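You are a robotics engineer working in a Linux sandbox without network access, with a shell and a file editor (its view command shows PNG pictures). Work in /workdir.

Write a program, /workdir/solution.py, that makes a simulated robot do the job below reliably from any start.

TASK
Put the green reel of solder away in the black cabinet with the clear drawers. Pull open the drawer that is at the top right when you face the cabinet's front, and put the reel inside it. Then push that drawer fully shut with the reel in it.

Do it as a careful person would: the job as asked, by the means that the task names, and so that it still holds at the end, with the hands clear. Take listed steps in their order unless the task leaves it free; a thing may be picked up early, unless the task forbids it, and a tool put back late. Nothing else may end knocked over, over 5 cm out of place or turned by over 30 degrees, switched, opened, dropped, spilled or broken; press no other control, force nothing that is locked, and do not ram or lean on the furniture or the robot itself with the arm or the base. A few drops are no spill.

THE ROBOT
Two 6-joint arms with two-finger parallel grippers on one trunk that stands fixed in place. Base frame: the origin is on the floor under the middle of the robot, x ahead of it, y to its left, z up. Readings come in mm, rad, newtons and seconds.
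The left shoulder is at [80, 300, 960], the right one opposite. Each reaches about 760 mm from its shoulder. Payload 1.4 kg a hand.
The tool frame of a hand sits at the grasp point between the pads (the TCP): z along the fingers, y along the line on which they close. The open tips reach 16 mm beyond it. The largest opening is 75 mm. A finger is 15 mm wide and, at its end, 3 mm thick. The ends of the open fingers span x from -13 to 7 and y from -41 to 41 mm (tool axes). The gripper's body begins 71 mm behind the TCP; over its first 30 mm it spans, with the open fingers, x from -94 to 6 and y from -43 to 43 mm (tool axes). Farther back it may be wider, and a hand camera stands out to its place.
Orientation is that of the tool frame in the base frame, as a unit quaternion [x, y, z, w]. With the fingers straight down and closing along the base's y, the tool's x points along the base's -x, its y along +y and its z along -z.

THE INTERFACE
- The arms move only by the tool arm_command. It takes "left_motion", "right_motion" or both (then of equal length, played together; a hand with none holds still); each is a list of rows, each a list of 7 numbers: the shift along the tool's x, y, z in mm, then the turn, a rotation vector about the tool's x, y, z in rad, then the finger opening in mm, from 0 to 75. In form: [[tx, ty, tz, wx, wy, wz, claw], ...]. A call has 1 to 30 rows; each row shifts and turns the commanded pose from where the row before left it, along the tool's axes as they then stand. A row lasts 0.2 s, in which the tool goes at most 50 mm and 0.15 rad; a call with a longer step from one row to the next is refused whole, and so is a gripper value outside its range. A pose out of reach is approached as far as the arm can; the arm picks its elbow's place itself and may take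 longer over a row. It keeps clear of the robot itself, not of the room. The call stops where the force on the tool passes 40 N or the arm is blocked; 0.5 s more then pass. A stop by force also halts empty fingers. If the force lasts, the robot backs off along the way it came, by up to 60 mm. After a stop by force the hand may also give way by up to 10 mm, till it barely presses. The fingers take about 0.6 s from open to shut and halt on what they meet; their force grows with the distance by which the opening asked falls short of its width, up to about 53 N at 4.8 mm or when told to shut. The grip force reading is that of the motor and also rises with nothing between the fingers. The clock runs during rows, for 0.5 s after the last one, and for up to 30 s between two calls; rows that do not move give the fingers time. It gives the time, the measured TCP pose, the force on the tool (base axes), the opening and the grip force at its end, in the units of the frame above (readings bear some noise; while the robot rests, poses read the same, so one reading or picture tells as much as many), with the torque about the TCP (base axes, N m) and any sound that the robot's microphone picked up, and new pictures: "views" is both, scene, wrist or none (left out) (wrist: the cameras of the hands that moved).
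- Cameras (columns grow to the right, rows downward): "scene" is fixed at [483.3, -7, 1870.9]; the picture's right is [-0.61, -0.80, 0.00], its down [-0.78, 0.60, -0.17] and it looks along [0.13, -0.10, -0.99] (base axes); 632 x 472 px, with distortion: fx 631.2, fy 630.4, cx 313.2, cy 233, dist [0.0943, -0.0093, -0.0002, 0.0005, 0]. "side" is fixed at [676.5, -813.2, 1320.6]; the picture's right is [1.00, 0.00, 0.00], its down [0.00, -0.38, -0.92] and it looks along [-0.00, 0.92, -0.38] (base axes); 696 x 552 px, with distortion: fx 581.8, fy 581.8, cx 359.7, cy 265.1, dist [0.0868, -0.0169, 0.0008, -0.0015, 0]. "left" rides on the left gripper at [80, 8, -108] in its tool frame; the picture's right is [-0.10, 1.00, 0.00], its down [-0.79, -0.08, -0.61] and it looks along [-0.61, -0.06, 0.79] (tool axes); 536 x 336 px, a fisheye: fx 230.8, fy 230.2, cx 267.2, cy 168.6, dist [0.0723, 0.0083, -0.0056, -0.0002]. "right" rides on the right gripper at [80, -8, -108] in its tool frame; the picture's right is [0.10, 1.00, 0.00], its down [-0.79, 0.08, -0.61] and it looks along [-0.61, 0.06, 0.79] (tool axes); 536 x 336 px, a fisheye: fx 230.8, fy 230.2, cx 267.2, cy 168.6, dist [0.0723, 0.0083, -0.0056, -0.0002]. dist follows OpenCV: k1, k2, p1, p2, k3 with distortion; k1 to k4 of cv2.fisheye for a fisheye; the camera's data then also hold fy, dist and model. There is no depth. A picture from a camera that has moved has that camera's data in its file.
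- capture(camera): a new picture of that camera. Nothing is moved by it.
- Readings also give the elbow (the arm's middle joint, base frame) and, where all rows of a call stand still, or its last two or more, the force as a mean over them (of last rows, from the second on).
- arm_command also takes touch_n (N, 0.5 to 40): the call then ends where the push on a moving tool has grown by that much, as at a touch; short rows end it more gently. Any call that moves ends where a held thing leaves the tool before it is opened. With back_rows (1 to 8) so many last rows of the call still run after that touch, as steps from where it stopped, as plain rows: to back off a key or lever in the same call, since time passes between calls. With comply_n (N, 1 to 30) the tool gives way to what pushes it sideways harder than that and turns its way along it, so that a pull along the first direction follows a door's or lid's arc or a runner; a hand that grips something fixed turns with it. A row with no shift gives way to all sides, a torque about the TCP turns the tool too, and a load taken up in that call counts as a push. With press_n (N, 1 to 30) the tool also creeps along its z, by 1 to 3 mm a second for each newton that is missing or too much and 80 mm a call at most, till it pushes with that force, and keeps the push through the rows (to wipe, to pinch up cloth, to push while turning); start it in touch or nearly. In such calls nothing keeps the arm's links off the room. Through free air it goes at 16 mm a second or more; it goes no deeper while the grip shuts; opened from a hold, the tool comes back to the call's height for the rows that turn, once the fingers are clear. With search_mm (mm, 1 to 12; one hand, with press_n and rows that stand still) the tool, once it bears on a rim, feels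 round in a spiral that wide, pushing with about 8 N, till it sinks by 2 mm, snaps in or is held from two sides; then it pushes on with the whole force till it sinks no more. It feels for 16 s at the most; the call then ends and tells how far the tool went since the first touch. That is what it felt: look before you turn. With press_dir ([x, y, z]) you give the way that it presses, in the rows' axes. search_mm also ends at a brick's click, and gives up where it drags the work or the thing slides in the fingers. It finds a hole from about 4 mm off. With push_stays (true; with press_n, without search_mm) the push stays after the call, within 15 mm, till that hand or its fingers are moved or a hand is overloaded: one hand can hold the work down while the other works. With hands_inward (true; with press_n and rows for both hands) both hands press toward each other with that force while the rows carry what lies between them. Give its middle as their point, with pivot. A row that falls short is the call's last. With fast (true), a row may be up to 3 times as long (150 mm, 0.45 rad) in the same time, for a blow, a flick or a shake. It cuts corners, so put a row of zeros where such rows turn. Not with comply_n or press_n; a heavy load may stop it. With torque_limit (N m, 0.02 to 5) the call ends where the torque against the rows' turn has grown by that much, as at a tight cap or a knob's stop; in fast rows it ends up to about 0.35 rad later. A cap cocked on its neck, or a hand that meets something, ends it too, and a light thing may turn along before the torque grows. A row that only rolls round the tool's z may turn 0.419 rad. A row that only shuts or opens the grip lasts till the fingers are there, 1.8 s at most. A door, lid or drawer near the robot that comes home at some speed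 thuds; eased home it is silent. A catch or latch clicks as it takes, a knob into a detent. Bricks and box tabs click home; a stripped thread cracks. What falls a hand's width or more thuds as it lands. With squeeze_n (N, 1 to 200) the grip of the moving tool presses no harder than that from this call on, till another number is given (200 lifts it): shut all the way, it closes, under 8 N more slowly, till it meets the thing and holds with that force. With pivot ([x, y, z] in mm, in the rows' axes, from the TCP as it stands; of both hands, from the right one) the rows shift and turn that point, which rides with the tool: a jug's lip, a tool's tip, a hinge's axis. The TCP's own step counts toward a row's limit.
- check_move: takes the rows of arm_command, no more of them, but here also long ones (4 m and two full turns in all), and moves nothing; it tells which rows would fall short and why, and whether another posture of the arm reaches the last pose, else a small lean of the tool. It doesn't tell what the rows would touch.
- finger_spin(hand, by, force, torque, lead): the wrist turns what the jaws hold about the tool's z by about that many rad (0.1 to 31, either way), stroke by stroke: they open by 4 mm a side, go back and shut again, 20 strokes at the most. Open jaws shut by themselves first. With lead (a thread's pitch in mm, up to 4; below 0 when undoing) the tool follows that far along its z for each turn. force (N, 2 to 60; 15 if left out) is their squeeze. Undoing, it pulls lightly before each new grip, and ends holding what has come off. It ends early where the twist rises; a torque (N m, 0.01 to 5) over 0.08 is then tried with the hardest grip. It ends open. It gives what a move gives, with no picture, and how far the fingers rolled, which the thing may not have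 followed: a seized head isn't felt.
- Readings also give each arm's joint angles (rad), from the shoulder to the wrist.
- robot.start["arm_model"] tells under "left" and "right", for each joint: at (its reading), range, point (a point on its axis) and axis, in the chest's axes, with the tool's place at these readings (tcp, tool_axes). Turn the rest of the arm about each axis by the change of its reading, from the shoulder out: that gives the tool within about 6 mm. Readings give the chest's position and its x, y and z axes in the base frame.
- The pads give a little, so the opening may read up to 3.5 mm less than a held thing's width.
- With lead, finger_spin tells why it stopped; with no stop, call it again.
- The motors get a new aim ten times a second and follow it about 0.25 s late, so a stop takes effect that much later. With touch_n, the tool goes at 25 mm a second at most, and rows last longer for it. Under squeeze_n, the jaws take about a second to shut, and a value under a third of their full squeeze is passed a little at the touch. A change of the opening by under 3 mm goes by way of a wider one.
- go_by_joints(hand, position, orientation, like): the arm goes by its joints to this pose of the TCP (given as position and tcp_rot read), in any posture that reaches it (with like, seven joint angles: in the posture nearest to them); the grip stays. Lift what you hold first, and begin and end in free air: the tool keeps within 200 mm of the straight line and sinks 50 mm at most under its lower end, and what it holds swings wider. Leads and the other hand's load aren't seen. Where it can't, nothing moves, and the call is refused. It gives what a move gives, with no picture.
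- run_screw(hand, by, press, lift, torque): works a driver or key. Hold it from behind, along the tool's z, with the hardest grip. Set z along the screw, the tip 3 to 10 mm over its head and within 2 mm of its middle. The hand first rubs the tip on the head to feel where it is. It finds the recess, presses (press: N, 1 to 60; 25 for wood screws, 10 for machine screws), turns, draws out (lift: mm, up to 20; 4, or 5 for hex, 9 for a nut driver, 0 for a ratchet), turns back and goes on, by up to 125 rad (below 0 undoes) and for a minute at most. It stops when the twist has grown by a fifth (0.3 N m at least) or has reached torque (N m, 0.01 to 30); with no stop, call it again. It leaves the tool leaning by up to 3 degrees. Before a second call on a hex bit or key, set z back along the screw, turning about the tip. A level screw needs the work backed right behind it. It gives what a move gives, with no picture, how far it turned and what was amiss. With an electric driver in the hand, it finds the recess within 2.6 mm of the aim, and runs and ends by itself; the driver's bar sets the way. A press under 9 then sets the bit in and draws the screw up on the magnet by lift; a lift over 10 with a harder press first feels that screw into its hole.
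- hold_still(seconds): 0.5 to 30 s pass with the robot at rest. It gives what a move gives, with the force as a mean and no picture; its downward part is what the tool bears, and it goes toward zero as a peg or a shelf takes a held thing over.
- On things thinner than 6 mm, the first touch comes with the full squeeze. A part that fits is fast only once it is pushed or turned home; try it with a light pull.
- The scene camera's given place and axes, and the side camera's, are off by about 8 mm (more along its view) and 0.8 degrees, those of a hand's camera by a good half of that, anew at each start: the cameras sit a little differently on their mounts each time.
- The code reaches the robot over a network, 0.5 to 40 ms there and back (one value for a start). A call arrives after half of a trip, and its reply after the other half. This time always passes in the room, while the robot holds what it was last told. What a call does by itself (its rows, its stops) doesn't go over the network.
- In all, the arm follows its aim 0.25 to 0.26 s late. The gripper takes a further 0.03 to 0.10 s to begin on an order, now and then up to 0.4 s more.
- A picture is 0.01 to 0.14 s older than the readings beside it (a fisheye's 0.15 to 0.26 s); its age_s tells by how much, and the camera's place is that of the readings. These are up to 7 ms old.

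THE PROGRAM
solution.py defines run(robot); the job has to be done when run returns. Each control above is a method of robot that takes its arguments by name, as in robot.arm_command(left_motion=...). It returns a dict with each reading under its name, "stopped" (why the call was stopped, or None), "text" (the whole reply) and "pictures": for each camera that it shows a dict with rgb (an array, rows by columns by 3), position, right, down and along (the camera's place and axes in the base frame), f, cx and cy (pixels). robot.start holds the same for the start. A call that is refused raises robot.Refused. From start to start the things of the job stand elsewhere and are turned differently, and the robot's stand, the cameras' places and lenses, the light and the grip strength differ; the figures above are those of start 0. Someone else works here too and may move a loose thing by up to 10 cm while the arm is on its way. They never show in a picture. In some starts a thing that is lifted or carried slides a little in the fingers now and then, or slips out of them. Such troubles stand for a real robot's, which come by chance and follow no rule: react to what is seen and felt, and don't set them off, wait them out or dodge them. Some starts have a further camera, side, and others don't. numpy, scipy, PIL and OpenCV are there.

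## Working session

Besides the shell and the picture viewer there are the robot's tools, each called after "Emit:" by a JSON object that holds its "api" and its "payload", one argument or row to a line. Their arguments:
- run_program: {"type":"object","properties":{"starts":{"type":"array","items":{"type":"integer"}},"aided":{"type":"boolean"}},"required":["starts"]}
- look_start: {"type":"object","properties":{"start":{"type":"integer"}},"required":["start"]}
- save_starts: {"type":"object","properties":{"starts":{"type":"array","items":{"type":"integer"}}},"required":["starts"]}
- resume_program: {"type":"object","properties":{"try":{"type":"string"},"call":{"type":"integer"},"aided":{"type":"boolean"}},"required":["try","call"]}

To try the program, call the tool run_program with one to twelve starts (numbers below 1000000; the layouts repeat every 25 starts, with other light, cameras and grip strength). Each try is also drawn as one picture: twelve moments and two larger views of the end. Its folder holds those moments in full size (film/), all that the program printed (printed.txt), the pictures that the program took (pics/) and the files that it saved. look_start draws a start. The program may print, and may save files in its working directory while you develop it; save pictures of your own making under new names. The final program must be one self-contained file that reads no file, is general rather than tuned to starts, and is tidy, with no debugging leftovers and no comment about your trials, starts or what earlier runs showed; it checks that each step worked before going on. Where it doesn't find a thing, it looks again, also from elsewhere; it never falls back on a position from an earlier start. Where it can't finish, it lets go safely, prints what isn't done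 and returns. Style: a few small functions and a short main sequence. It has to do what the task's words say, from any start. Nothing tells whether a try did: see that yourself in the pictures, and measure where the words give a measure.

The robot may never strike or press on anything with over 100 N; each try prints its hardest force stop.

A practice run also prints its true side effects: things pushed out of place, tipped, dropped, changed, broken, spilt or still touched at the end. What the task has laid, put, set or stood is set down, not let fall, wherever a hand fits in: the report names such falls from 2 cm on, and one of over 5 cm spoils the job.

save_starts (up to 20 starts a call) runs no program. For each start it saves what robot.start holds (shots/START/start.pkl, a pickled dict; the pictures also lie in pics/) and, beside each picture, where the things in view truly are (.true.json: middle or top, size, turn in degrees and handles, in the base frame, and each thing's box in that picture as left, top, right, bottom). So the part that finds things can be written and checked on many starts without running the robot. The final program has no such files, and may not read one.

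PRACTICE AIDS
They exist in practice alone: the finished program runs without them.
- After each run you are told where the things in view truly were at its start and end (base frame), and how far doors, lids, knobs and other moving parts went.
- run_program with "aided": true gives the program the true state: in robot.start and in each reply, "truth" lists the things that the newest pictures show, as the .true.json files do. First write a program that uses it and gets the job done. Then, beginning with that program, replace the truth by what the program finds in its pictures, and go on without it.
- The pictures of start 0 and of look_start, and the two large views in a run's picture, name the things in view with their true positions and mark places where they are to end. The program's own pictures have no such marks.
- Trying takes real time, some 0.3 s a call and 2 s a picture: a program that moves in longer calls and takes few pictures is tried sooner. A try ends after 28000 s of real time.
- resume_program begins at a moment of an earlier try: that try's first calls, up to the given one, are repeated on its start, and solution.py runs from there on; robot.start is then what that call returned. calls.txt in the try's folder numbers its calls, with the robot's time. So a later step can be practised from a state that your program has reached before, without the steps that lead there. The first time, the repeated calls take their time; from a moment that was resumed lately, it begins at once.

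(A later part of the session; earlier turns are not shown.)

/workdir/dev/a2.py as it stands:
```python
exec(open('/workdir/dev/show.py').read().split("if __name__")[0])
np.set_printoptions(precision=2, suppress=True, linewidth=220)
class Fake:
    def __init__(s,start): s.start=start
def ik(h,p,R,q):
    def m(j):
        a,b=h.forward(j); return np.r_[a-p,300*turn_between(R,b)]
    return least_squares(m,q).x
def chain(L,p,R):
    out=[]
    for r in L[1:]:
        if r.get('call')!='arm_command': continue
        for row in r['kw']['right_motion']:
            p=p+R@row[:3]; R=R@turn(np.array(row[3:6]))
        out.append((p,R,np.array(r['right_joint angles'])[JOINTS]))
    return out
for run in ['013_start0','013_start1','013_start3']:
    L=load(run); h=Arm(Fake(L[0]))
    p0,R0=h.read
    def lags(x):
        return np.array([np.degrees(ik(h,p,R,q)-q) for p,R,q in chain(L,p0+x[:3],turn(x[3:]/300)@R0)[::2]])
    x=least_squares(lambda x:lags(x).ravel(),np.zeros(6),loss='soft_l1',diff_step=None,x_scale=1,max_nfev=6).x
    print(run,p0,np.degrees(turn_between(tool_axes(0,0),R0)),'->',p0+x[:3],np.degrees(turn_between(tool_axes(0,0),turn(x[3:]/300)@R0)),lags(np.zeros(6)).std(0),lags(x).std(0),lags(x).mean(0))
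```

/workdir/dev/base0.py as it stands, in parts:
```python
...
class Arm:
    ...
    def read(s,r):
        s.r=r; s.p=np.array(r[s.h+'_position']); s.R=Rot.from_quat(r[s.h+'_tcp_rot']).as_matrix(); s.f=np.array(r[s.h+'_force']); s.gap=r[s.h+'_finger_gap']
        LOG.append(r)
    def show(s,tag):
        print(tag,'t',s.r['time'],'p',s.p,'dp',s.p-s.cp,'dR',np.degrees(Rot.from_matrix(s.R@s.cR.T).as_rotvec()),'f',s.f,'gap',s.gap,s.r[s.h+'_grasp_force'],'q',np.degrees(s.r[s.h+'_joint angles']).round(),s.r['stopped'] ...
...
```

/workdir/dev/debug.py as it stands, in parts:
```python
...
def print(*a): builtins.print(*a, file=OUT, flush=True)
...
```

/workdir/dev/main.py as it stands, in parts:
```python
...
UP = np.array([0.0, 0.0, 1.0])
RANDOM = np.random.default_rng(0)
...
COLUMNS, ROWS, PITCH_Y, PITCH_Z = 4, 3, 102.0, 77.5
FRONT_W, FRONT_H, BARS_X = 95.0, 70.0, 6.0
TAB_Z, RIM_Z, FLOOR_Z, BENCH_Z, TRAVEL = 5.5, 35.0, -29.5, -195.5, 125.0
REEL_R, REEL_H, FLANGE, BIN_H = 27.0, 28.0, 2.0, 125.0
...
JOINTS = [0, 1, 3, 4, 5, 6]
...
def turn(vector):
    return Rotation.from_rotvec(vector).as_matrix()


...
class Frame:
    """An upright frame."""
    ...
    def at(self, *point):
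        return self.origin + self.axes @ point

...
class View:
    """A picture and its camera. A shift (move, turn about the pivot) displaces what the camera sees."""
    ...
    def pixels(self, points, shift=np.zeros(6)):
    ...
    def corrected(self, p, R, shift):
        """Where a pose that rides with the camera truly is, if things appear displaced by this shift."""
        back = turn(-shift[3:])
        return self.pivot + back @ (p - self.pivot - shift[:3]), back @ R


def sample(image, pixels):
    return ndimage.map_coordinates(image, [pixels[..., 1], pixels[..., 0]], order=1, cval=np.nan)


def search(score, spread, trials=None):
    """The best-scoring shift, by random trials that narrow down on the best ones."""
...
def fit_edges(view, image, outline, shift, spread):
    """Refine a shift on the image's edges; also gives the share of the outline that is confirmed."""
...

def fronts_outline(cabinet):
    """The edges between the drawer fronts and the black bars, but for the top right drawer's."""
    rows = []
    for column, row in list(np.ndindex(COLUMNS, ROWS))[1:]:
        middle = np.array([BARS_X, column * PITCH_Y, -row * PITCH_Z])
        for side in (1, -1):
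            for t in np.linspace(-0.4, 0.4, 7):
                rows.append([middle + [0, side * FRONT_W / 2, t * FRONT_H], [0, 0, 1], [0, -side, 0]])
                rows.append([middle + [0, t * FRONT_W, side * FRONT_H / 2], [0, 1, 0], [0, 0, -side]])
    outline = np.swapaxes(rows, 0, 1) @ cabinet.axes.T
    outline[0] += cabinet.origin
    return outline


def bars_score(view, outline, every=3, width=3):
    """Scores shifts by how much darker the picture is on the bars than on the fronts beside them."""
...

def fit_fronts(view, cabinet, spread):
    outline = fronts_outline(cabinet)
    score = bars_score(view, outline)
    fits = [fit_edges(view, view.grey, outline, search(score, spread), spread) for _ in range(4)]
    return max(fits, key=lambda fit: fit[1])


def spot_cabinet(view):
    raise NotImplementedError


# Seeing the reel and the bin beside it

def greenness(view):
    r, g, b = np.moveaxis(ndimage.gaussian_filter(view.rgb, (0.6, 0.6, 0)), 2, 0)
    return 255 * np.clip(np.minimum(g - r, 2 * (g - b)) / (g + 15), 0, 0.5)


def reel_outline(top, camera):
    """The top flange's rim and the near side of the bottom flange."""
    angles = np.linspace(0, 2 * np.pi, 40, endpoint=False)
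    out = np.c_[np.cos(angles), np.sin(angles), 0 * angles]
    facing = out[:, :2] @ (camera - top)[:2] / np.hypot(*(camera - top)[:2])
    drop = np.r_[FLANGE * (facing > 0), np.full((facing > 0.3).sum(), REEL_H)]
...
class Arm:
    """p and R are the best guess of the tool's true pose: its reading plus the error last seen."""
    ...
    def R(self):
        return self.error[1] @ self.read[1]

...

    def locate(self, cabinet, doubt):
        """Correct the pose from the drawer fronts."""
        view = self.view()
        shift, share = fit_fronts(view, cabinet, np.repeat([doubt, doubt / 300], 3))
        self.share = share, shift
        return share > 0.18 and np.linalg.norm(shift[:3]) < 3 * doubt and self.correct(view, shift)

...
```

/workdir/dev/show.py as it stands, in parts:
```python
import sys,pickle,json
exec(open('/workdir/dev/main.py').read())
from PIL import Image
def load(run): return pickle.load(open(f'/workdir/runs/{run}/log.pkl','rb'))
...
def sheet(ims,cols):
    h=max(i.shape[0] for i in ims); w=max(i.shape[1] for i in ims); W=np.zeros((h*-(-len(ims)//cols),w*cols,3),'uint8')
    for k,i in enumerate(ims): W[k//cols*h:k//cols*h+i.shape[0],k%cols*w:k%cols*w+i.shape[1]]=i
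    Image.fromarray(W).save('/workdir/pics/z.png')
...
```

```bash
cd /workdir && cat > dev/brief.sh <<'EOF'
for d in runs/$1_*; do echo "== $d"; grep -E "${2:-^[A-Z]|False|heard|stop}" $d/out.txt | cut -c1-${3:-200}; done
EOF
sh dev/brief.sh 014; tail -n 16 runs/014_start2/out.txt | cut -c1-200; tail -n 7 runs/014_start11/out.txt | cut -c1-200
```

```text
== runs/014_start0
SCENE 0.7532467532467533 [  4.4 -13.7  21.4] [-0.6 -1.2  0.5]
PULLED 127.26138617241085
FOUND [ -88.6 -122.5 -167.5] true (array([ -98. , -124. , -181.5]), 0)
PLAN [38. 42.] [-55.2 -43.1 135. ] [15, 17, 20, 24]
PLACE [-64.7   4.3  26.6] true (array([-71. ,   5. ,   5.5]), 16) [ 4.2 58.2]
INSIDE [-69.4   0.4  -1.5]
 t208.5 p [775.6 -83.9 965. ] [ 8. 89.] miss [ 0.2  0.3 -0.5] lag [-0.3  1.4 -1.2  0.5  0.1  0.3] f [-10.  -4.   2.] gap 44.0 | 0.2 ([825, -74, 920], 0) heard: click 
SHUT [-12.9   3.    7.7]
== runs/014_start11
SCENE 0.8896103896103896 [ -4.5 -24.4  -4.6] [-1.1 -0.8 -1.1]
PULLED 126.8302348899294
FOUND [-118.5 -107.8 -167.5] true (array([-127. , -104. , -181.5]), 0)
PLAN [59.7 52. ] [ -70.6 -120.9  135. ] [20, 20, 20, 20]
reel 30 False 0.0 shift [ 0. -0.  0.] offset [ -3.9 -32.3  18.1] twist [-5.  -0.4 -1.4] p [ 625.1 -366.5  831.4]
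FOUND [ -48.8 -145.5 -167.5] true (array([ -57. , -145. , -181.5]), 0)
PLAN [-3.6 47. ] [-109.8    6.9  135. ] [39, 34, 32, 30]
FOUND [ -48.8 -145.5 -167.5] true (array([ -57. , -145. , -181.5]), 0)
PLAN [-3.6 47. ] [-109.8    6.9  135. ] [39, 34, 32, 30]
Not done: the reel does not go into the drawer.
== runs/014_start2
SCENE 0.8571428571428571 [ -5.7 -17.8   3.1] [ 0.2 -0.6 -0.2]
PULLED 126.70744967121135
FOUND [-100.9 -146.5 -167.5] true (array([-106. , -147. , -181.5]), 0)
PLAN [ 5.8 42. ] [-69.6  -7.1 135. ] [37, 37, 37, 37]
Not done: the reel does not go into the drawer.
== runs/014_start29
SCENE 0.551948051948052 [  8.7   6.9 -14.1] [ 0.   0.  -0.5]
PULLED 128.8349076776071
FOUND [-125.3 -134.5 -167.5] true (array([-128.8, -131.5, -181.5]), 0)
PLAN [21.4 42. ] [-65.2 -25.5 135. ] [35, 35, 35, 35]
reel 35 False 0.0 shift [ 0.  0. -0.] offset [-0.2 -1.6 -3.4] twist [ 0.  -0.9  2.4] p [ 524.7 -117.3  781.3]
FOUND [-187.  -120.1 -167.5] true (array([-191. , -117.4, -181.5]), 0)
PLAN [38.4 42. ] [-54.9 -43.5 135. ] [32, 32, 32, 32]
PLACE [-58.7  11.8   6.7] true (array([-60.2,   7.8,  -4.5]), 15) [39.3 55. ]
INSIDE [-54.5  10.4  -1.5]
 t225.9 p [704.6 -83.6 930.7] [-15.  91.] miss [-1.5  2.5  3.8] lag [-0.9  1.1 -1.8  1.8 -0.2  0.7] f [-8. -2.  1.] gap 44.4 | -0.0 ([770, -151, 920], 0) heard: click 
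SHUT [-29.7   4.2   9.3]
Not done: the drawer did not shut.
== runs/014_start4
SCENE 0.5227272727272727 [  4.9  18.8 -35.4] [0.5 0.3 0.4]
PULLED 129.75060410482783
FOUND [-129.1 -134.  -167.5] true (array([-128.8, -131.5, -181.5]), 0)
PLAN [22.9 42. ] [-64.5 -27.2 135. ] [36, 36, 36, 36]
PLACE [-61.   10.4   4.3] true (array([-56. ,  14.8,  -6.5]), 13) [40.6 57. ]
INSIDE [-56.    9.8  -1.5]
 t201.1 p [712.4 -84.  908.3] [-15.  90.] miss [ 0.4 -2.4 -0.8] lag [-0.5  1.2 -1.1  0.4 -0.5  0.1] f [-6. -1.  1.] gap 44.5 | 0.4 ([768, -150, 920], 0) heard: click 
SHUT [-11.6   5.3   6.9]
== runs/014_start6
SCENE 0.8376623376623377 [-12.2   7.3  -8.8] [ 0.  -0.2  0.5]
PULLED 128.97587520501426
FOUND [-129.6 -117.6 -167.5] true (array([-134.5, -116. , -181.5]), 0)
PLAN [38.1 42. ] [-55.1 -43.2 135. ] [32, 32, 32, 32]
 t112.3 p [ 528.2 -100.5  862.7] [38. 42.] miss [  1.3   1.  -34.9] lag [0. 0. 0. 0. 0. 0.] f [-3. -1.  1.] gap 29.5 | 124.7 ([539, -108, 754], 0) stopped in row 15 (right hand): the held thing left t
FOUND [-125.4 -121.9 -167.5] true (array([-129.5, -122.3, -181.5]), 0)
PLAN [32.5 42. ] [-59.  -37.6 135. ] [32, 32, 32, 32]
PLACE [-59.9   9.7  13.1] true (array([-64.4,  -0.7,  -6.5]), 14) [40.1 53.6]
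INSIDE [-58.4   2.6  -1.5]
 t226.5 p [684.3 -85.1 932.5] [-14.  90.] miss [-0.6  1.   0.3] lag [-0.3  0.  -1.   1.4 -0.1  0.6] f [-5. -1.  1.] gap 43.5 | -0.0 ([762, -153, 920], 0) heard: click 
SHUT [-28.2   4.    5. ]
Not done: the drawer did not shut.
 t92.8 p [ 676.6 -238.   775.1] [ 6. 42.] miss [ 0.6 -0.6  0.5] lag [ 0.1  0.9 -0.4  0.5  0.2 -0. ] f [-7. -1.  1.] gap 70.3 | 124.8 ([681, -220, 754], 0) 
reel 33 True 0.84 shift [-0.7 -2.2  0.3] offset [ -5.8 -19.6  -1.7] twist [ 3.1  2.3 -1.8] p [ 677.3 -235.9  774.8]
 t95.1 p [ 675.2 -236.1  773.8] [ 6. 42.] miss [-0.8  1.3 -0.8] lag [-0.1 -0.9  1.2 -0.4 -0.1  0.3] f [ 5. -0. -1.] gap 70.3 | 124.8 ([681, -220, 754], 0) 
 t97.4 p [ 671.8 -236.4  769.8] [ 6. 41.] miss [-4.2  1.  -4.8] lag [ 0.  -0.9  0.5 -0.4 -0.   0.2] f [-2. -1. -0.] gap 53.4 | 124.8 ([680, -218, 754], 0) 
 t102.0 p [ 676.5 -237.2  907.3] [ 6. 42.] miss [ 0.5  0.2 -2.3] lag [-0.1 -0.4 -0.1 -0.5  0.1  0. ] f [-2. -0. -0.] gap 53.4 | 124.8 ([686, -218, 892], 1) 
 t106.4 p [ 676.5 -237.4 1042.8] [ 6. 51.] miss [0.5 0.  3.2] lag [-0.1 -2.3  2.3 -2.6 -0.1 -0.1] f [5. 1. 1.] gap 53.4 | 124.8 ([688, -219, 1025], 10) 
 t111.0 p [ 707.2  -92.  1037. ] [ 3. 64.] miss [ 0.4 -1.2 -5.5] lag [ 0.2 -1.   2.2 -2.8  0.3  0.2] f [5. 1. 1.] gap 53.4 | 124.8 ([715, -80, 1020], 24) 
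 t114.4 p [ 705.   -92.4 1002.9] [ 3. 60.] miss [ -1.8  -1.6 -11.6] lag [ 0.1 -0.5 -0.5 -1.1 -0.1  0.3] f [ 4.  2. -0.] gap 53.4 | 124.8 ([712, -79, 985], 20) 
 t117.6 p [ 707.2  -89.7 1024.3] [ 3. 62.] miss [0.4 1.1 9.8] lag [ 0.2 -1.6  0.3 -1.9  0.5  0. ] f [9. 4. 1.] gap 53.4 | 124.8 ([715, -77, 1006], 22) 
 t121.0 p [704.9 -93.1 987.9] [ 2. 59.] miss [ -1.9  -2.3 -26.6] lag [ 0.3 -0.3 -2.9  0.1  0.6  0.1] f [-5. -1. -4.] gap 53.1 | 124.8 ([711, -80, 970], 19) 
 t124.4 p [ 707.7  -88.6 1046.7] [ 3. 65.] miss [ 0.9  2.2 32.2] lag [ 0.2 -1.8  1.3 -2.   0.2  0.2] f [10.  4.  2.] gap 53.1 | 124.8 ([715, -77, 1028], 25) 
 t127.8 p [ 706.8  -89.1 1010.9] [ 3. 61.] miss [ -0.9  -0.5 -27.7] lag [ 0.3 -1.1 -1.2 -0.9  0.2 -0.2] f [ 7.  4. -0.] gap 53.1 | 124.8 ([713, -77, 992], 21) 
 t131.2 p [ 706.3  -89.8 1077. ] [ 3. 68.] miss [-1.4 -1.2 38.4] lag [ 0.2 -2.1  3.8 -3.4  0.1  0. ] f [-4. -2. -2.] gap 53.1 | 124.8 ([714, -78, 1059], 28) 
 t134.9 p [ 705.7  -89.3 1020. ] [ 3. 62.] miss [ -2.   -0.7 -18.6] lag [ 0.1  1.1 -2.6  0.   0.4  0.4] f [-5. -3. -3.] gap 53.1 | 124.8 ([712, -75, 1002], 22) 
 t138.3 p [ 708.9  -88.3 1055.8] [ 3. 66.] miss [ 1.2  0.3 17.2] lag [ 0.3 -1.6  2.5 -2.8  0.4  0. ] f [-3. -3. -3.] gap 53.1 | 124.8 ([716, -76, 1038], 26) 
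Not done: the reel does not go into the drawer.
 t211.7 p [ 708.4 -195.3 1041.8] [ 2. 61.] miss [0.4 0.9 7.1] lag [ 0.2 -1.2 -1.1 -0.9  0.1  0.1] f [ 6.  1. -1.] gap 52.9 | 124.8 ([714, -178, 1029], 16) 
 t215.2 p [ 706.2 -195.1  991.1] [ 2. 55.] miss [ -1.8   1.1 -15.6] lag [ 0.  -0.7 -1.5 -0.3 -0.   0.3] f [12.  2.  1.] gap 52.9 | 124.8 ([710, -176, 977], 10) 
 t218.2 p [ 709.8 -196.4 1029.7] [ 2. 59.] miss [ 1.8 -0.2 23. ] lag [ 0.1 -1.6  0.4 -1.8  0.4  0.2] f [-4. -0. -3.] gap 52.9 | 124.8 ([714, -176, 1017], 14) 
 t221.4 p [ 705.6 -195.4  992.4] [ 2. 54.] miss [ -2.4   0.8 -14.3] lag [ 0.1 -0.9 -0.3 -1.3  0.2  0.4] f [ 2.  0. -1.] gap 52.9 | 124.8 ([709, -177, 979], 10) 
 t224.4 p [ 709.9 -196.1 1023.3] [ 2. 59.] miss [ 1.9  0.1 16.6] lag [-0.  -0.4 -1.7 -0.2  0.1  0.3] f [-3. -2. -3.] gap 52.9 | 124.8 ([714, -176, 1010], 14) 
 t227.6 p [ 709.7 -195.6 1034.7] [ 2. 60.] miss [-0.2  0.5  3.8] lag [ 0.2 -1.5  1.2 -2.   0.6  0.1] f [ 4.  0. -0.] gap 52.9 | 124.8 ([714, -177, 1021], 15) 
Not done: the reel does not go into the drawer.
```

```bash
cd /workdir && cat > dev/a4.py <<'EOF'
exec(open('/workdir/dev/a2.py').read().split("for run in")[0])
L=load('014_start2'); h=Arm(Fake(L[0])); p,R=h.read
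np.set_printoptions(precision=1)
for r in L[1:]:
    if r.get('call')!='arm_command': continue
    q=np.array(r['right_joint angles'])[JOINTS]; qs=[]
    for row in r['kw']['right_motion']:
        p=p+R@row[:3]; R=R@turn(np.array(row[3:6])); 
        if r['time']>105: qs.append(np.degrees(ik(h,p,R,q)))
    if r['time']>105:
        qs=np.array(qs); rp=np.array(r['right_position'])
        print(r['time'],len(qs),'cmd',p,'read',rp,'cart lag',p-rp,'q',np.degrees(q)[1:4]); print('   sh',qs[:,1]); print('   el',qs[:,2])
print(r['text'])
EOF
python3 dev/a4.py
```

```text
106.4 19 cmd [ 683.7 -219.  1060.1] read [ 682.3 -217.8 1044.5] cart lag [ 1.4 -1.2 15.6] q [53.5 25.5 47.6]
   sh [56.6 56.9 56.9 56.9 56.9 57.  57.2 57.7 58.9 59.6 57.9 56.1 54.5 53.1 51.9 51.3 50.9 50.8 50.8]
   el [45.2 45.2 45.2 45.1 44.7 43.5 41.5 38.2 33.  28.7 28.7 28.7 28.7 28.7 28.7 28.7 28.7 28.7 28.7]
111.0 20 cmd [ 706.   -73.6 1043.7] read [ 704.3  -75.9 1038.2] cart lag [1.7 2.3 5.5] q [59.5 25.6 29.4]
   sh [51.1 51.4 51.7 52.  52.3 52.4 52.6 52.8 53.2 53.6 54.1 54.7 55.3 56.  56.6 57.1 57.5 57.7 57.8 57.9]
   el [28.7 28.7 28.7 28.7 28.7 28.7 28.7 28.7 28.7 28.7 28.8 28.8 28.8 28.8 28.8 28.9 28.9 28.9 28.9 28.9]
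114.4 14 cmd [ 704.3  -74.3 1017.9] read [ 702.1  -76.3 1004.1] cart lag [ 2.2  2.  13.8] q [60.6 28.3 29.6]
   sh [57.9 57.9 57.9 57.9 57.9 58.1 58.3 58.5 58.8 59.1 59.3 59.4 59.5 59.5]
   el [28.9 28.9 28.9 28.9 28.9 28.9 28.9 28.9 28.9 28.9 28.9 28.9 28.9 28.9]
117.6 13 cmd [ 705.1  -71.9 1050.2] read [ 704.3  -73.6 1025.5] cart lag [ 0.8  1.7 24.7] q [59.8 26.9 28.9]
   sh [59.5 59.5 59.5 59.7 59.4 59.  58.6 58.2 57.8 57.7 57.6 57.6 57.6]
   el [28.9 28.9 28.9 28.3 28.3 28.3 28.3 28.3 28.3 28.3 28.3 28.3 28.3]
121.0 14 cmd [ 704.6  -74.9 1015.5] read [702.  -77.  989.1] cart lag [ 2.6  2.1 26.4] q [60.7 30.7 28.3]
   sh [57.9 58.2 58.5 58.8 59.1 59.2 59.3 59.4 59.5 59.6 59.7 59.7 59.8 59.8]
   el [28.4 28.6 28.8 28.9 28.8 28.8 28.8 28.8 28.8 28.8 28.8 28.8 28.8 28.8]
124.4 14 cmd [ 704.4  -71.4 1067.1] read [ 704.8  -72.5 1047.9] cart lag [-0.4  1.1 19.2] q [60.1 23.  30.2]
   sh [59.8 59.8 59.8 59.9 60.9 60.4 59.8 59.2 58.6 58.  57.8 57.6 57.6 57.6]
   el [28.6 28.5 28.3 27.9 25.6 25.6 25.6 25.6 25.6 25.6 25.6 25.6 25.6 25.6]
127.8 14 cmd [ 704.7  -70.5 1038.4] read [ 703.9  -73.  1012.1] cart lag [ 0.8  2.5 26.3] q [61.5 25.5 30.3]
   sh [57.9 58.2 58.5 58.8 59.1 59.1 59.2 59.3 59.4 59.5 59.6 59.6 59.7 59.7]
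   el [25.6 25.6 25.6 25.6 25.6 25.6 25.6 25.6 25.6 25.6 25.6 25.6 25.6 25.6]
131.2 14 cmd [ 703.4  -71.9 1086.9] read [ 703.4  -73.7 1078.2] cart lag [0.  1.8 8.7] q [59.1 20.4 30.5]
   sh [59.4 59.1 58.8 58.4 58.1 57.9 57.6 57.3 57.  56.7 56.4 56.3 56.2 56.2]
   el [25.6 25.6 25.6 25.6 25.6 25.6 25.6 25.6 25.6 25.6 25.6 25.6 25.6 25.6]
134.9 16 cmd [ 705.7  -71.5 1027.8] read [ 702.8  -73.2 1021.2] cart lag [2.9 1.7 6.6] q [60.1 26.8 29.6]
   sh [56.5 56.8 57.1 57.4 57.8 57.9 58.2 58.5 58.9 59.3 59.7 60.  60.3 60.4 60.5 60.5]
   el [25.6 25.6 25.6 25.6 25.6 25.6 25.6 25.6 25.6 25.6 25.6 25.6 25.6 25.6 25.6 25.6]
138.3 14 cmd [ 706.2  -70.2 1067.2] read [ 706.   -72.2 1057. ] cart lag [ 0.2  2.  10.2] q [60.2 21.7 30. ]
   sh [60.2 59.9 59.6 59.3 58.9 58.8 58.7 58.5 58.3 58.1 58.  57.9 57.9 57.9]
   el [25.6 25.6 25.6 25.6 25.6 25.6 25.6 25.6 25.6 25.6 25.6 25.6 25.6 25.6]
time: 138.3
left_position: [396.9, 300.8, 885.3]
left_tcp_rot: [0.0, 1.0, -0.003, 0.0]
left_force: [0.0, -0.2, -0.3]
left_torque: [0.01, 0.01, 0.05]
left_finger_gap: 75.1
left_grasp_force: 0.0
left_joint angles: [-0.005, 0.466, 0.0, 1.627, 1.049, 1.564, -0.005]
left_elbow: [199.5, 299.9, 1196.6]
right_position: [706.0, -72.2, 1057.0]
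right_tcp_rot: [-0.038, 0.822, 0.01, 0.568]
right_force: [-3.4, -3.0, -2.7]
right_torque: [0.02, -0.02, 0.0]
right_finger_gap: 53.1
right_grasp_force: 21.2
right_joint angles: [0.41, 1.051, 0.0, 0.379, 0.524, 1.892, 0.099]
right_elbow: [287.1, -199.7, 1090.2]
right joints allow a turn about the tool's z of: [1.92, -0.349]
chest position: [-0.2, 0.1, 960.0]
chest axes: [[1.0, 0.0, -0.0001], [0.0, 1.0, 0.0], [0.0001, 0.0, 1.0]]
```

```bash
cd /workdir && grep -A22 INSIDE runs/014_start29/out.txt | cut -c1-210; grep -A16 INSIDE runs/014_start6/out.txt | cut -c1-210; grep -A22 "PLAN \[-3.6" runs/014_start11/out.txt | head -24 | cut -c1-200
```

```text
INSIDE [-54.5  10.4  -1.5]
 t209.9 p [ 592.9   30.2 1013.6] [-16.  90.] miss [ 0.3  0.9 -7.8] lag [-0.   0.9 -1.   0.4  0.2  0.1] f [-3. -5.  1.] gap 44.4 | 123.4 ([683, -63, 920], 0) 
 t213.9 p [601.3  20.1 926.4] [-15.  90.] miss [-1.8  1.5 -0.5] lag [-0.4  0.7 -1.  -0.  -0.5  0.1] f [-3. -2.  2.] gap 44.4 | 123.4 ([683, -63, 920], 0) 
locate 78 True 0.3 shift [-0.7  1.7  1.9] offset [  3.5   3.2 -12.6] twist [-1.6 -1.3  0.8] p [602.   18.5 924.5]
 t217.6 p [617.6   3.5 925.9] [-15.  90.] miss [ 0.5 -0.9 -1. ] lag [-0.3  0.8 -1.2  0.4 -0.3 -0.6] f [-3. -1.  1.] gap 44.4 | 123.4 ([683, -63, 920], 0) 
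 t221.8 p [689.1 -66.5 927.2] [-15.  90.] miss [-1.6  4.   0.3] lag [-0.7  0.9 -1.4  0.8  0.  -0.3] f [-3.  0.  1.] gap 44.4 | 40.2 ([741, -122, 920], 0) 
locate 81 True 0.23 shift [13.2 -9.2 -4.5] offset [-10.   12.4  -8.9] twist [-3.5 -3.4  1.6] p [675.6 -57.3 930.9]
 t225.9 p [704.6 -83.6 930.7] [-15.  91.] miss [-1.5  2.5  3.8] lag [-0.9  1.1 -1.8  1.8 -0.2  0.7] f [-8. -2.  1.] gap 44.4 | -0.0 ([770, -151, 920], 0) heard: click 
 t228.3 p [707.4 -81.4 930.2] [-15.  90.] miss [-1.4  6.5 -0.5] lag [-1.4  0.5 -1.6  1.7  0.3  0.5] f [-9.  0.  1.] gap 44.4 | -0.0 ([770, -151, 920], 0) 
 t230.8 p [707.9 -82.  930.7] [-14.  90.] miss [-1.2  6.2  0. ] lag [-1.8  0.2 -1.   0.7  1.2  0.2] f [-2.  3.  0.] gap 44.4 | -0.0 ([770, -151, 920], 0) 
SHUT [-29.7   4.2   9.3]
 t234.6 p [662.9 -53.8 923.2] [-18.  89.] miss [  7.2 -19.   -3.7] lag [ 0.  -0.7 -0.3 -0.3  0.3  0.4] f [ 6.  3. -4.] gap 44.4 | -0.0 ([770, -151, 920], 0) 
 t237.6 p [654.9 -35.1 927.5] [-16.  90.] miss [-0.8 -0.3  0.6] lag [-0.  -0.7 -0.4  0.  -0.4 -0.1] f [ 4.  2. -2.] gap 44.4 | -0.0 ([770, -151, 920], 0) 
 t241.6 p [ 635.3  -13.3 1020.9] [-15.  90.] miss [ 0.7  0.1 -0.5] lag [ 0.  -0.8 -1.1  0.5  0.1  0.2] f [ 0. -0. -3.] gap 44.4 | -0.0 ([770, -151, 920], 0) 
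Not done: the drawer did not shut.
INSIDE [-58.4   2.6  -1.5]
 t210.5 p [ 571.9   27.  1021. ] [-14.  90.] miss [ 2.6 -0.3 -5.7] lag [ 0.4  0.  -0.9  0.6  0.5  0.2] f [-3. -3.  2.] gap 43.5 | 124.5 ([674, -65, 920], 0) 
 t214.6 p [580.3  18.4 932.4] [-15.  90.] miss [0.3 1.6 0.2] lag [-0.  -0.1 -0.3 -0.6 -0.4 -0.3] f [-6. -4.  4.] gap 43.5 | 124.5 ([674, -65, 920], 0) 
locate 80 True 0.28 shift [ 4.1 -2.5  1. ] offset [-21.9   0.7   3.4] twist [ 4.  -1.6  1.7] p [576.2  21.  931.4]
 t218.3 p [593.3   1.6 933.6] [-14.  90.] miss [-1.  -1.2  1.5] lag [ 0.   0.2 -0.5  0.  -0.2 -0.5] f [-4. -4.  1.] gap 43.5 | 124.5 ([674, -65, 920], 0) 
 t222.5 p [668.3 -67.6 931.4] [-14.  90.] miss [-0.9  3.1 -0.7] lag [-0.2  0.  -0.8  0.9  0.1 -0.5] f [-5. -2.  2.] gap 43.5 | 38.2 ([735, -126, 920], 0) 
locate 83 True 0.26 shift [10.5 -9.6 -1.2] offset [-32.5  10.3   3.6] twist [ 1.1 -4.7  2.2] p [657.7 -58.  931.6]
 t226.5 p [684.3 -85.1 932.5] [-14.  90.] miss [-0.6  1.   0.3] lag [-0.3  0.  -1.   1.4 -0.1  0.6] f [-5. -1.  1.] gap 43.5 | -0.0 ([762, -153, 920], 0) heard: click 
 t228.9 p [686.  -84.  931.9] [-14.  90.] miss [-2.6  5.3 -0.6] lag [-0.8 -0.  -1.2  1.8 -0.2  0.7] f [-13.  -4.   2.] gap 43.5 | -0.0 ([762, -153, 920], 0) 
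 t231.2 p [687.6 -83.1 931.7] [-14.  90.] miss [-1.3  6.5 -0.8] lag [-1.3  0.  -1.2  1.5  0.3  0.4] f [-8. -0.  1.] gap 43.5 | -0.0 ([762, -153, 920], 0) 
SHUT [-28.2   4.    5. ]
 t235.0 p [640.5 -50.  929.9] [-16.  90.] miss [  7.  -14.3  -2.3] lag [ 0.3 -2.   0.3  0.2  0.4  0.2] f [ 5.  2. -2.] gap 43.5 | -0.0 ([762, -153, 920], 0) 
 t237.8 p [633.5 -35.6 933. ] [-15.  90.] miss [-0.   0.1  0.8] lag [ 0.2 -1.9  0.4  0.1 -0.2  0. ] f [ 4.  3. -2.] gap 43.5 | -0.0 ([762, -153, 920], 0) 
 t241.9 p [ 611.3  -16.8 1025.4] [-14.  90.] miss [-0.8 -2.1 -1.3] lag [ 0.4 -1.6 -1.1  1.1  0.5  0.3] f [ 1. -1. -2.] gap 43.5 | -0.0 ([762, -153, 920], 0) 
Not done: the drawer did not shut.
PLAN [-3.6 47. ] [-109.8    6.9  135. ] [39, 34, 32, 30]
 t116.1 p [ 617.6 -335.6 1030.3] [-4. 47.] miss [ 0.7 -0.7 -1.2] lag [ 0.3  0.4 -0.1  0.3  0.   0.5] f [-12.  -0.  -5.] gap 69.7 | 124.8 ([730, -318, 754], 0) 
 t120.5 p [ 617.1 -334.1  902.5] [-3. 47.] miss [0.2 0.8 1. ] lag [ 0.1  0.5  0.9 -0.8 -0.3  0.1] f [ 0. -0.  2.] gap 69.7 | 124.8 ([730, -318, 754], 0) 
reel 39 True 0.91 shift [  0.4   4.8 -12. ] offset [ -0.9 -22.   14.9] twist [-0.5  2.4 -1.3] p [ 617.2 -339.   914.5]
 t124.7 p [ 673.1 -338.5  836.7] [-4. 47.] miss [ 1.4 -0.2  2.7] lag [ 0.2  0.6  0.  -0.5 -0.1  0.1] f [-1.  0.  2.] gap 69.7 | 124.8 ([730, -318, 754], 0) 
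reel 41 True 0.95 shift [ 7.3  1.8 11.8] offset [ -7.6 -23.9   2.7] twist [-0.7 -0.5 -1.4] p [ 666.4 -340.4  824.5]
 t128.4 p [ 705.7 -339.4  789.4] [-3. 47.] miss [-1.2  1.1 -1.3] lag [ 0.1  0.9 -0.7  0.8 -0.3  0.4] f [-8.  0.  1.] gap 69.7 | 124.8 ([730, -318, 754], 0) 
reel 43 True 0.96 shift [-2.5  1.8  2.2] offset [ -5.  -25.6   0.6] twist [-0.4 -1.9 -1.4] p [ 708.3 -341.1  787.3]
 t131.5 p [ 728.6 -342.3  769.7] [-4. 47.] miss [ 2.  -0.6  3.3] lag [ 0.2 -0.2  2.4 -1.2  0.1  0.3] f [-1. -1.  2.] gap 69.7 | 124.8 ([730, -318, 754], 0) 
 t133.9 p [ 721.3 -340.8  753.9] [-3. 46.] miss [ -5.3   0.9 -12.5] lag [ 0.2  0.5 -1.4  1.  -0.2  0. ] f [ 0. -1. -1.] gap 69.7 | 124.8 ([730, -318, 754], 0) 
 t136.8 p [ 735.7 -342.7  786.6] [-4. 50.] miss [ 9.1 -1.  20.2] lag [ 0.1 -0.9  1.4 -0.6 -0.   0. ] f [ 9. -1. -2.] gap 69.7 | 124.8 ([730, -318, 754], 0) 
 t139.8 p [ 719.5 -340.9  753.4] [-3. 45.] miss [ -7.1   0.8 -13. ] lag [ 0.1  0.1  0.6 -0.2 -0.3 -0. ] f [-11.   1.   2.] gap 69.7 | 124.8 ([730, -318, 754], 0) 
 t141.3 p [ 719.8 -342.1  754.1] [-3. 45.] miss [ -6.8  -0.4 -12.3] lag [ 0.2  0.2  0.6 -0.1 -0.2  0.1] f [-3.  1.  1.] gap 69.7 | 124.8 ([730, -318, 754], 0) 
 t146.2 p [ 618.7 -335.3  900.9] [-3. 47.] miss [ 1.9 -0.4 -0.5] lag [ 0.3 -1.2  0.8  0.5  0.2  0.5] f [ 5. -1.  0.] gap 69.7 | 124.8 ([730, -318, 754], 0) 
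 t150.7 p [ 616.1 -333.1 1031.2] [-4. 47.] miss [-0.7  1.8 -0.2] lag [ 0.1  0.8 -1.1  1.1 -0.   0.4] f [-6. -0. -3.] gap 69.7 | 124.8 ([730, -318, 754], 0) 
 t155.7 p [ 426.9 -399.1 1032.6] [ 1. 50.] miss [-3.1  0.9  1.7] lag [ 0.  -0.5  0.4 -0.1 -0.1  0.1] f [ 1. -0.  2.] gap 69.7 | 124.8 ([730, -318, 754], 0) 
FOUND [ -48.8 -145.5 -167.5] true (array([ -57. , -145. , -181.5]), 0)
PLAN [-3.6 47. ] [-109.8    6.9  135. ] [39, 34, 32, 30]
 t161.0 p [ 620.4 -337.  1028. ] [-4. 47.] miss [ 3.5 -2.1 -3.5] lag [ 0.4  0.4 -0.5  0.7  0.2  0.4] f [-6. -1. -4.] gap 69.7 | 124.8 ([730, -318, 754], 0) 
 t165.4 p [ 616.2 -332.7  902.7] [-3. 47.] miss [-0.7  2.2  1.2] lag [ 0.1  0.7  0.3 -0.2 -0.3  0.4] f [-1. -0.  2.] gap 69.7 | 124.8 ([730, -318, 754], 0) 
reel 55 True 0.95 shift [  0.3   5.2 -11.8] offset [ -0.8 -22.4  14.7] twist [-0.8  2.3 -1.3] p [ 616.4 -338.   914.5]
 t169.6 p [ 673.  -340.   835.6] [-4. 47.] miss [ 1.3 -1.7  1.7] lag [ 0.3  0.7 -0.2 -0.5  0.2  0.5] f [-4.  0.  2.] gap 69.7 | 124.8 ([730, -318, 754], 0) 
reel 57 True 0.95 shift [ 6.8  1.3 11.4] offset [ -6.9 -23.7   2.9] twist [-0.9 -0.8 -1.4] p [ 666.9 -341.3  823.8]
 t173.3 p [ 707.2 -340.3  790.3] [-4. 47.] miss [ 0.3  0.2 -0.4] lag [ 0.3  0.3  0.4 -0.1  0.1  0.5] f [-8. -0. -0.] gap 69.7 | 124.8 ([730, -318, 754], 0) 
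```

```bash
cd /workdir && python3 - <<'EOF'
s=open('dev/main.py').read()
def rep(a,b):
    global s
    assert s.count(a)==1,a
    s=s.replace(a,b)
rep('95.0, 70.0, 6.0','95.0, 70.0, 2.0')
rep('''def fronts_outline(cabinet):
    """The edges between the drawer fronts and the black bars, but for the top right drawer's."""
    rows = []
    for column, row in list(np.ndindex(COLUMNS, ROWS))[1:]:''','''def fronts_outline(cabinet, shut=True):
    """The edges between the drawer fronts and the black bars; the top right drawer's only if it is shut."""
    rows = []
    for column, row in list(np.ndindex(COLUMNS, ROWS))[0 if shut else 1:]:''')
rep('''def fit_fronts(view, cabinet, spread):
    outline = fronts_outline(cabinet)
''','''def fit_fronts(view, outline, spread):
''')
rep('''def spot_cabinet(view):
    raise NotImplementedError
''','''def spot_cabinet(view):
    """The cabinet's frame, sought all over the bench, and the share of its fronts' edges that are seen."""
    guess = Frame(view.p - MIDDLE, 0)
    outline, view.pivot = fronts_outline(guess), view.p
    rough, fine = bars_score(view, outline, every=5, width=7), bars_score(view, outline)
    spread, fits = np.array([25, 25, 25, 0.04, 0.04, 0.15]), []
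    for _ in range(12):
        trials = RANDOM.uniform([550, -450, 780, -0.08, -0.08, -1.3], [1000, 450, 940, 0.08, 0.08, 1.3], (15000, 6))
        fits.append(search(rough, spread, trials - np.r_[view.p, 0, 0, 0]))
    best = max(fits, key=fine)
    fits = [search(fine, spread / 3, best + np.r_[turn(best[3:]) @ [0, y * PITCH_Y, z * PITCH_Z], 0, 0, 0]
                   + RANDOM.normal(size=(2000, 6)) * spread / 3) for y in (-1, 0, 1) for z in (-1, 0, 1)]
    shift, share = fit_edges(view, view.grey, outline, max(fits, key=fine), np.repeat([1000, 1], 3))
    yaw = Rotation.from_rotvec(shift[3:]).as_euler("zyx", degrees=True)[0]
    return Frame(Frame(view.p, yaw).at(*(shift[:3] @ turn(shift[3:]) - MIDDLE)), yaw), share
''')
rep('''TAB_Z, RIM_Z''','''MIDDLE = np.array([0, (COLUMNS - 1) * PITCH_Y, (1 - ROWS) * PITCH_Z]) / 2
TAB_Z, RIM_Z''')
rep('''    def locate(self, cabinet, doubt):
        """Correct the pose from the drawer fronts."""
        view = self.view()
        shift, share = fit_fronts(view, cabinet, np''','''    def locate(self, cabinet, shut, doubt):
        """Correct the pose from the drawer fronts."""
        view = self.view()
        shift, share = fit_fronts(view, fronts_outline(cabinet, shut), np''')
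open('dev/main.py','w').write(s)
EOF
cat > dev/a5.py <<'EOF'
exec(open('/workdir/dev/show.py').read().split("if __name__")[0])
import glob,time
np.set_printoptions(precision=1, suppress=True, linewidth=220)
def tc(start):
    t=next(t for t in start['truth'] if t['name']=='top right small parts cabinet drawer')
    yaw = np.degrees(np.arctan2(-t['axis'][1], -t['axis'][0])); axes = turn(np.radians(yaw) * UP)
    return np.array(t['handles'][0]) + axes @ [10, 0, -5.5], yaw
if __name__=='__main__':
  for run in sorted(sum([glob.glob(f'/workdir/runs/{a}*') for a in sys.argv[1:]],[])):
    L=load(run.split('/')[-1]); r=next(r for r in L if 'view' in r); O,yaw=tc(L[0])
    v=View(r['pictures']['right']); v.p,v.R=r['view']
    t=time.time(); c,share=spot_cabinet(v); print(run[-12:],c.origin-O,round(c.yaw-yaw,1),round(share,2),round(time.time()-t,1))
EOF
python3 dev/a5.py 013 014
```

```text
s/013_start0 [-9.2 24.3 -4.7] 3.9 0.85 4.6
s/013_start1 [-12.8  -2.2  -7.3] -1.0 0.86 4.4
s/013_start3 [  56.4  386.1 -122.8] -12.6 0.38 4.3
s/014_start0 [-10.1  24.1  -5.3] 3.9 0.84 4.3
/014_start11 [-4.8 -3.6 -9.8] -0.3 0.84 5.1
s/014_start2 [-6.2 16.5 -9.6] 2.8 0.85 7.3
/014_start29 [ 267.4 -179.7  -80.5] 111.4 0.68 5.1
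s/014_start4 [-388.3  -45.9  184.4] 45.0 0.0 4.6
s/014_start6 [-373.5  -47.7  189.6] 45.0 0.0 5.7
```

```bash
cd /workdir && cat > dev/a6.py <<'EOF'
exec(open('/workdir/dev/a5.py').read().split("if __name__=='__main__':\n  for")[0])
ims=[]
for run in ['013_start0','013_start3','014_start29','014_start4','014_start6']:
    L=load(run); r=next(r for r in L if 'view' in r); O,yaw=tc(L[0])
    v=View(r['pictures']['right']); v.p,v.R=r['view']
    guess = Frame(v.p - MIDDLE, 0); outline, v.pivot = fronts_outline(guess), v.p
    rough, fine = bars_score(v, outline, every=5, width=7), bars_score(v, outline)
    s0=np.r_[Frame(O,yaw).at(*MIDDLE)-v.p,0,0,np.radians(yaw)]
    spread=np.array([25, 25, 25, 0.04, 0.04, 0.15])
    a=search(rough,spread/2,s0+RANDOM.normal(size=(5000,6))*spread*.6); b=search(fine,spread/2,s0+RANDOM.normal(size=(5000,6))*spread*.6)
    print(run,'true rough',rough(a),fine(a),'fine',fine(b),(b-s0)*[1,1,1,57,57,57],fit_edges(v,v.grey,outline,b,spread)[1])
    fits=[]
    for _ in range(12):
        trials = RANDOM.uniform([550, -450, 780, -0.08, -0.08, -1.3], [1000, 450, 940, 0.08, 0.08, 1.3], (15000, 6))
        fits.append(search(rough, spread, trials - np.r_[v.p, 0, 0, 0]))
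    for f in sorted(fits,key=rough)[-4:]: print('   ',round(rough(f),1),round(fine(f),1),(f-s0)*[1,1,1,57,57,57])
    im=cv2.resize(v.rgb.astype('uint8'),None,fx=1.5,fy=1.5)
    for f,c in ((b,(0,255,0)),(max(fits,key=rough),(255,0,0))):
        for u in v.pixels(outline[0],f): cv2.circle(im,tuple(((u+.5)*1.5).astype(int).tolist()),1,c,-1)
    ims.append(im[::-1,::-1])
sheet(ims[1:],2)
EOF
python3 dev/a6.py
```

```text
013_start0 true rough 53.45938 78.658615 fine 86.48522 [-3.9 29.9 18.   0.8 -2.4  4.5] 0.8541666666666666
    54.4 34.5 [ 222.  -237.7    5.4    2.2   -1.    76.4]
    54.4 23.4 [  84.  -208.8  100.3    7.4    3.8   76.5]
    54.4 38.1 [ 200.2 -233.6   27.8   -0.8   -5.1   76. ]
    54.4 32.5 [ 172.1 -228.4   73.2    3.7   -0.3   76. ]
013_start3 true rough 51.052677 72.01735 fine 78.7332 [-1.2 -4.   3.8  2.8  1.3 -2.5] 0.6755952380952381
    54.4 44.1 [ 144.3 -378.7  -67.6   -1.    -2.7  103.1]
    54.4 46.6 [ 130.9 -369.2  -83.6    2.3   -2.8  103. ]
    54.4 49.1 [  67.4 -331.5  -56.4    0.5   -3.1  103.2]
    54.4 47.4 [ 143.8 -377.6  -74.6   -1.8   -3.9  102.6]
014_start29 true rough 46.721867 68.861496 fine 71.158676 [ -5.4 -16.6  -4.1  -0.8   2.1  -2.8] 0.7172619047619048
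    53.0 43.3 [183.6 390.2  99.4   0.7  -2.4 -14.5]
    53.2 34.5 [ 122.9 -382.5  -48.2   -1.7   -1.1  103. ]
    54.3 33.6 [ 110.4 -375.4  -51.2    2.4    2.5  102.9]
    54.4 36.4 [ 135.9 -390.5  -66.     0.5    1.9  103. ]
014_start4 true rough 50.937355 73.49401 fine 78.38335 [  0.8 -15.7  -3.3  -0.6   0.6  -2.3] 0.6964285714285714
    54.4 48.2 [ 130.3 -383.3  -67.1   -2.7   -0.8  103.1]
    54.4 53.2 [ 152.3 -395.   -51.2   -0.2    0.3  103.2]
    54.4 47.6 [ 177.9 -412.   -84.    -4.    -1.8  102.9]
    54.4 40.6 [  95.3 -363.1  -43.9   -0.5    0.9  103.3]
014_start6 true rough 48.581295 73.37902 fine 74.26913 [  1.1 -14.1  -7.4  -4.3   0.    0.5] 0.7291666666666666
    53.9 36.5 [136.6 394.1  81.2  -2.5  -3.9 -11.7]
    54.1 38.4 [ 142.7 -378.5  -36.5   -3.5    1.8  105.1]
    54.1 32.8 [  71.7 -339.1  -33.4   -2.     3.3  104.7]
    54.3 35.3 [ 129.  -373.4  -52.3   -4.3    2.8  104.2]
```

View /workdir/pics/z.png

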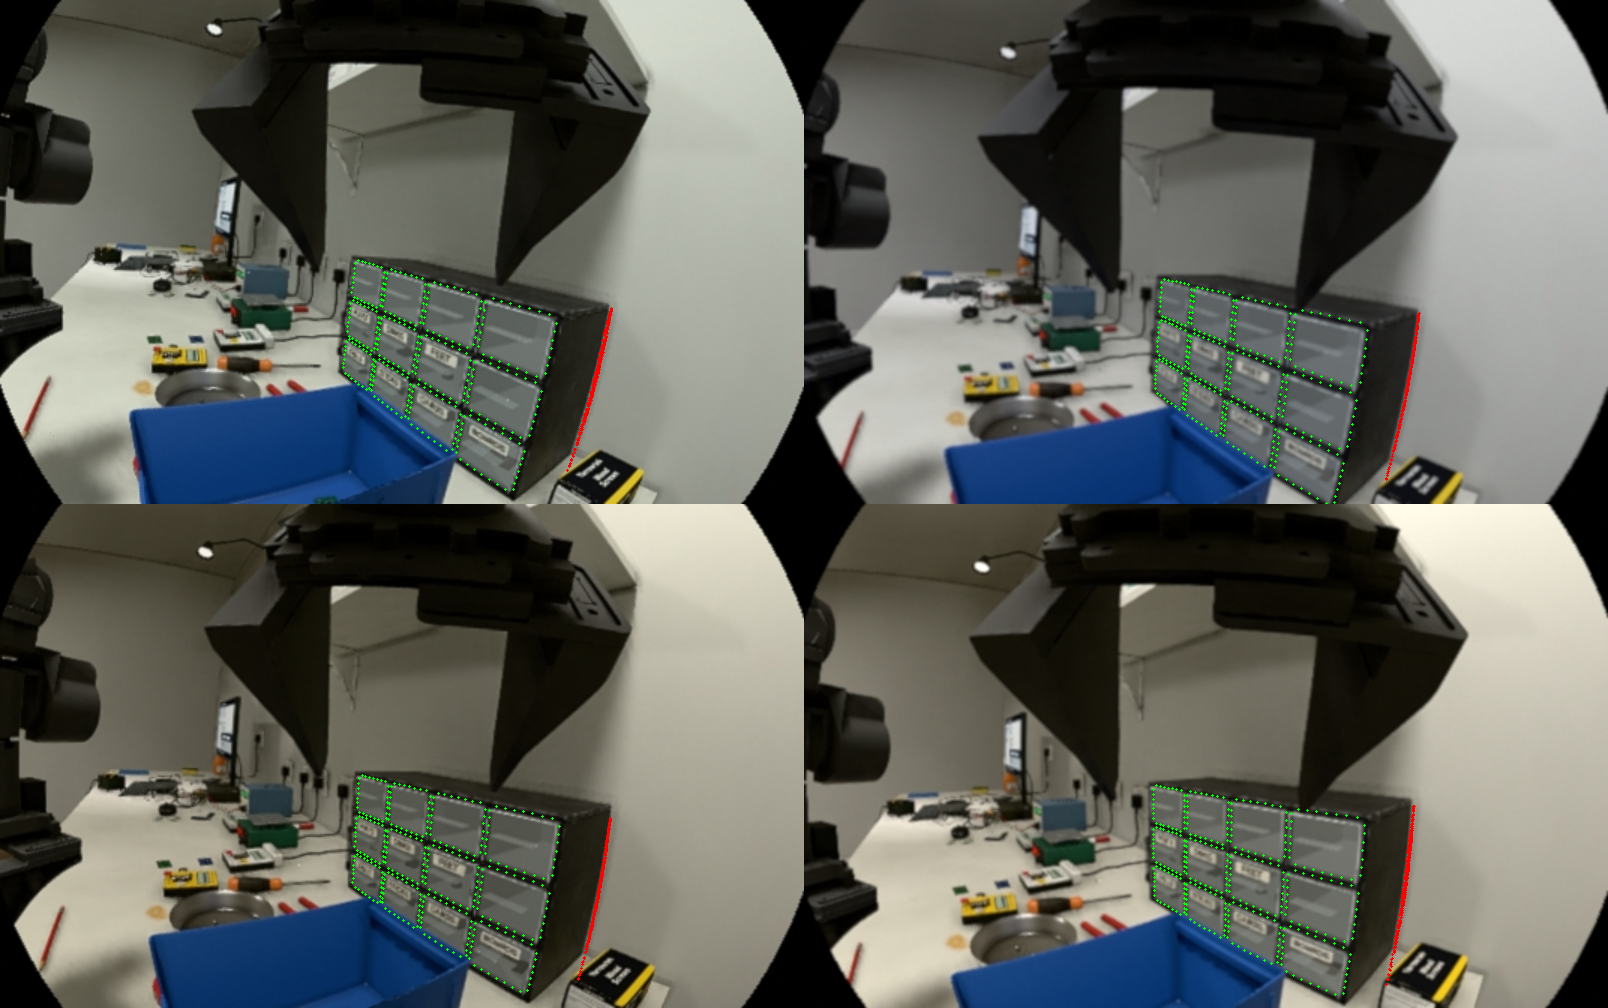

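```bash
cd /workdir && cat > dev/a7.py <<'EOF'
exec(open('/workdir/dev/a5.py').read().split("if __name__=='__main__':\n  for")[0])
def mk(view, outline, every, width, inside, blur, clip):
    points, _, light = outline[:, ::every]
    dark = ndimage.gaussian_filter(ndimage.minimum_filter(view.log, width), blur)
    def score(shifts):
        c = sample(dark, view.pixels(points + inside * light, shifts)) - sample(dark, view.pixels(points - 3.5 * light, shifts))
        return np.nansum(np.clip(c, -clip, clip), -1)
    return score
data=[]
for run in ['013_start0','013_start3','014_start29','014_start4','014_start6','014_start11']:
    L=load(run); r=next(r for r in L if 'view' in r); O,yaw=tc(L[0])
    v=View(r['pictures']['right']); v.p,v.R=r['view']; data.append((v,O,yaw))
for par in [(5,3,30,1.5,.5),(5,5,30,1.5,.5),(5,5,30,2.5,.5),(5,7,30,2,.5),(5,5,20,1.5,.3)]:
    out=[]
    for v,O,yaw in data:
        guess = Frame(v.p - MIDDLE, 0); outline, v.pivot = fronts_outline(guess), v.p
        rough=mk(v,outline,*par); fine=bars_score(v, outline)
        s0=np.r_[Frame(O,yaw).at(*MIDDLE)-v.p,0,0,np.radians(yaw)]
        spread=np.array([25, 25, 25, 0.04, 0.04, 0.15]); good=near=0
        for _ in range(12):
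            trials = RANDOM.uniform([550, -450, 780, -0.08, -0.08, -1.3], [1000, 450, 940, 0.08, 0.08, 1.3], (15000, 6))
            f=search(rough, spread, trials - np.r_[v.p, 0, 0, 0]); d=f-s0
            good+=np.linalg.norm(d[:3])<50 and abs(d[5])<.2; near+=np.linalg.norm(d[:3])<150 and abs(d[5])<.35
        out.append(f'{good}/{near}')
    print(par,out,flush=True)
EOF
python3 dev/a7.py
```

```text
(5, 3, 30, 1.5, 0.5) ['12/12', '10/12', '10/12', '11/12', '8/12', '12/12']
(5, 5, 30, 1.5, 0.5) ['12/12', '12/12', '12/12', '10/12', '10/12', '12/12']
(5, 5, 30, 2.5, 0.5) ['12/12', '12/12', '12/12', '11/12', '12/12', '12/12']
(5, 7, 30, 2, 0.5) ['12/12', '12/12', '12/12', '11/12', '11/12', '12/12']
(5, 5, 20, 1.5, 0.3) ['12/12', '10/12', '11/12', '11/12', '9/12', '12/12']
```

```bash
cd /workdir && cat > dev/a8.py <<'EOF'
exec(open('/workdir/dev/a7.py').read().split("data=[]")[0])
rng=np.random.default_rng(1)
cases=[]
for run in ['013_start0','013_start1','013_start3','014_start29','014_start6','014_start11']:
    for i,r in enumerate(load(run)):
        if r.get('kind')=='locate': cases.append((run,i,r))
variants={'old':lambda v,o:bars_score(v,o),'n3':lambda v,o:mk(v,o,3,3,12,1,.5),'n5':lambda v,o:mk(v,o,3,5,30,2.5,.5),'n5b':lambda v,o:mk(v,o,3,5,20,1.5,.5)}
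tot={k:[] for k in variants}
for run,i,r in cases:
    cab=Frame(*r['args'][0]); outline=fronts_outline(cab,i<10)
    hp=r['after'][0]-r['after'][1]@r['mount'][1].T@r['mount'][0]
    pert=[(rng.normal(size=3)*13,turn(rng.normal(size=3)*.04)) for k in range(4)]; res={}
    for name,f in variants.items():
        res[name]=[]
        for d,w in pert:
            v=View(r['pictures']['right']); v.pivot=hp+d; v.p=v.pivot+w@(r['after'][0]-hp); v.R=w@r['after'][1]
            sp=np.repeat([15,.05],3); s,share=fit_edges(v,v.grey,outline,search(f(v,outline),sp),sp)
            res[name].append((share,*v.corrected(v.pivot,np.eye(3),s)[0]))
    allr=np.concatenate(list(res.values())); best=allr[allr[:,0].argmax()]
    for name in variants: tot[name]+=[(best[0]-x[0],np.linalg.norm(x[1:]-best[1:])) for x in np.array(res[name])]
for k,t in tot.items():
    t=np.array(t); print(k,len(t),'share loss',t[:,0].mean().round(3),'>4mm',(t[:,1]>4).sum(),'>10',(t[:,1]>10).sum(),'>40',(t[:,1]>40).sum())
EOF
time python3 dev/a8.py
```

```text
old 148 share loss 0.034 >4mm 67 >10 35 >40 10
n3 148 share loss 0.029 >4mm 57 >10 29 >40 14
n5 148 share loss 0.035 >4mm 65 >10 34 >40 7
n5b 148 share loss 0.035 >4mm 63 >10 29 >40 11
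real	2m23.459s
user	1m53.343s
sys	0m6.226s
```

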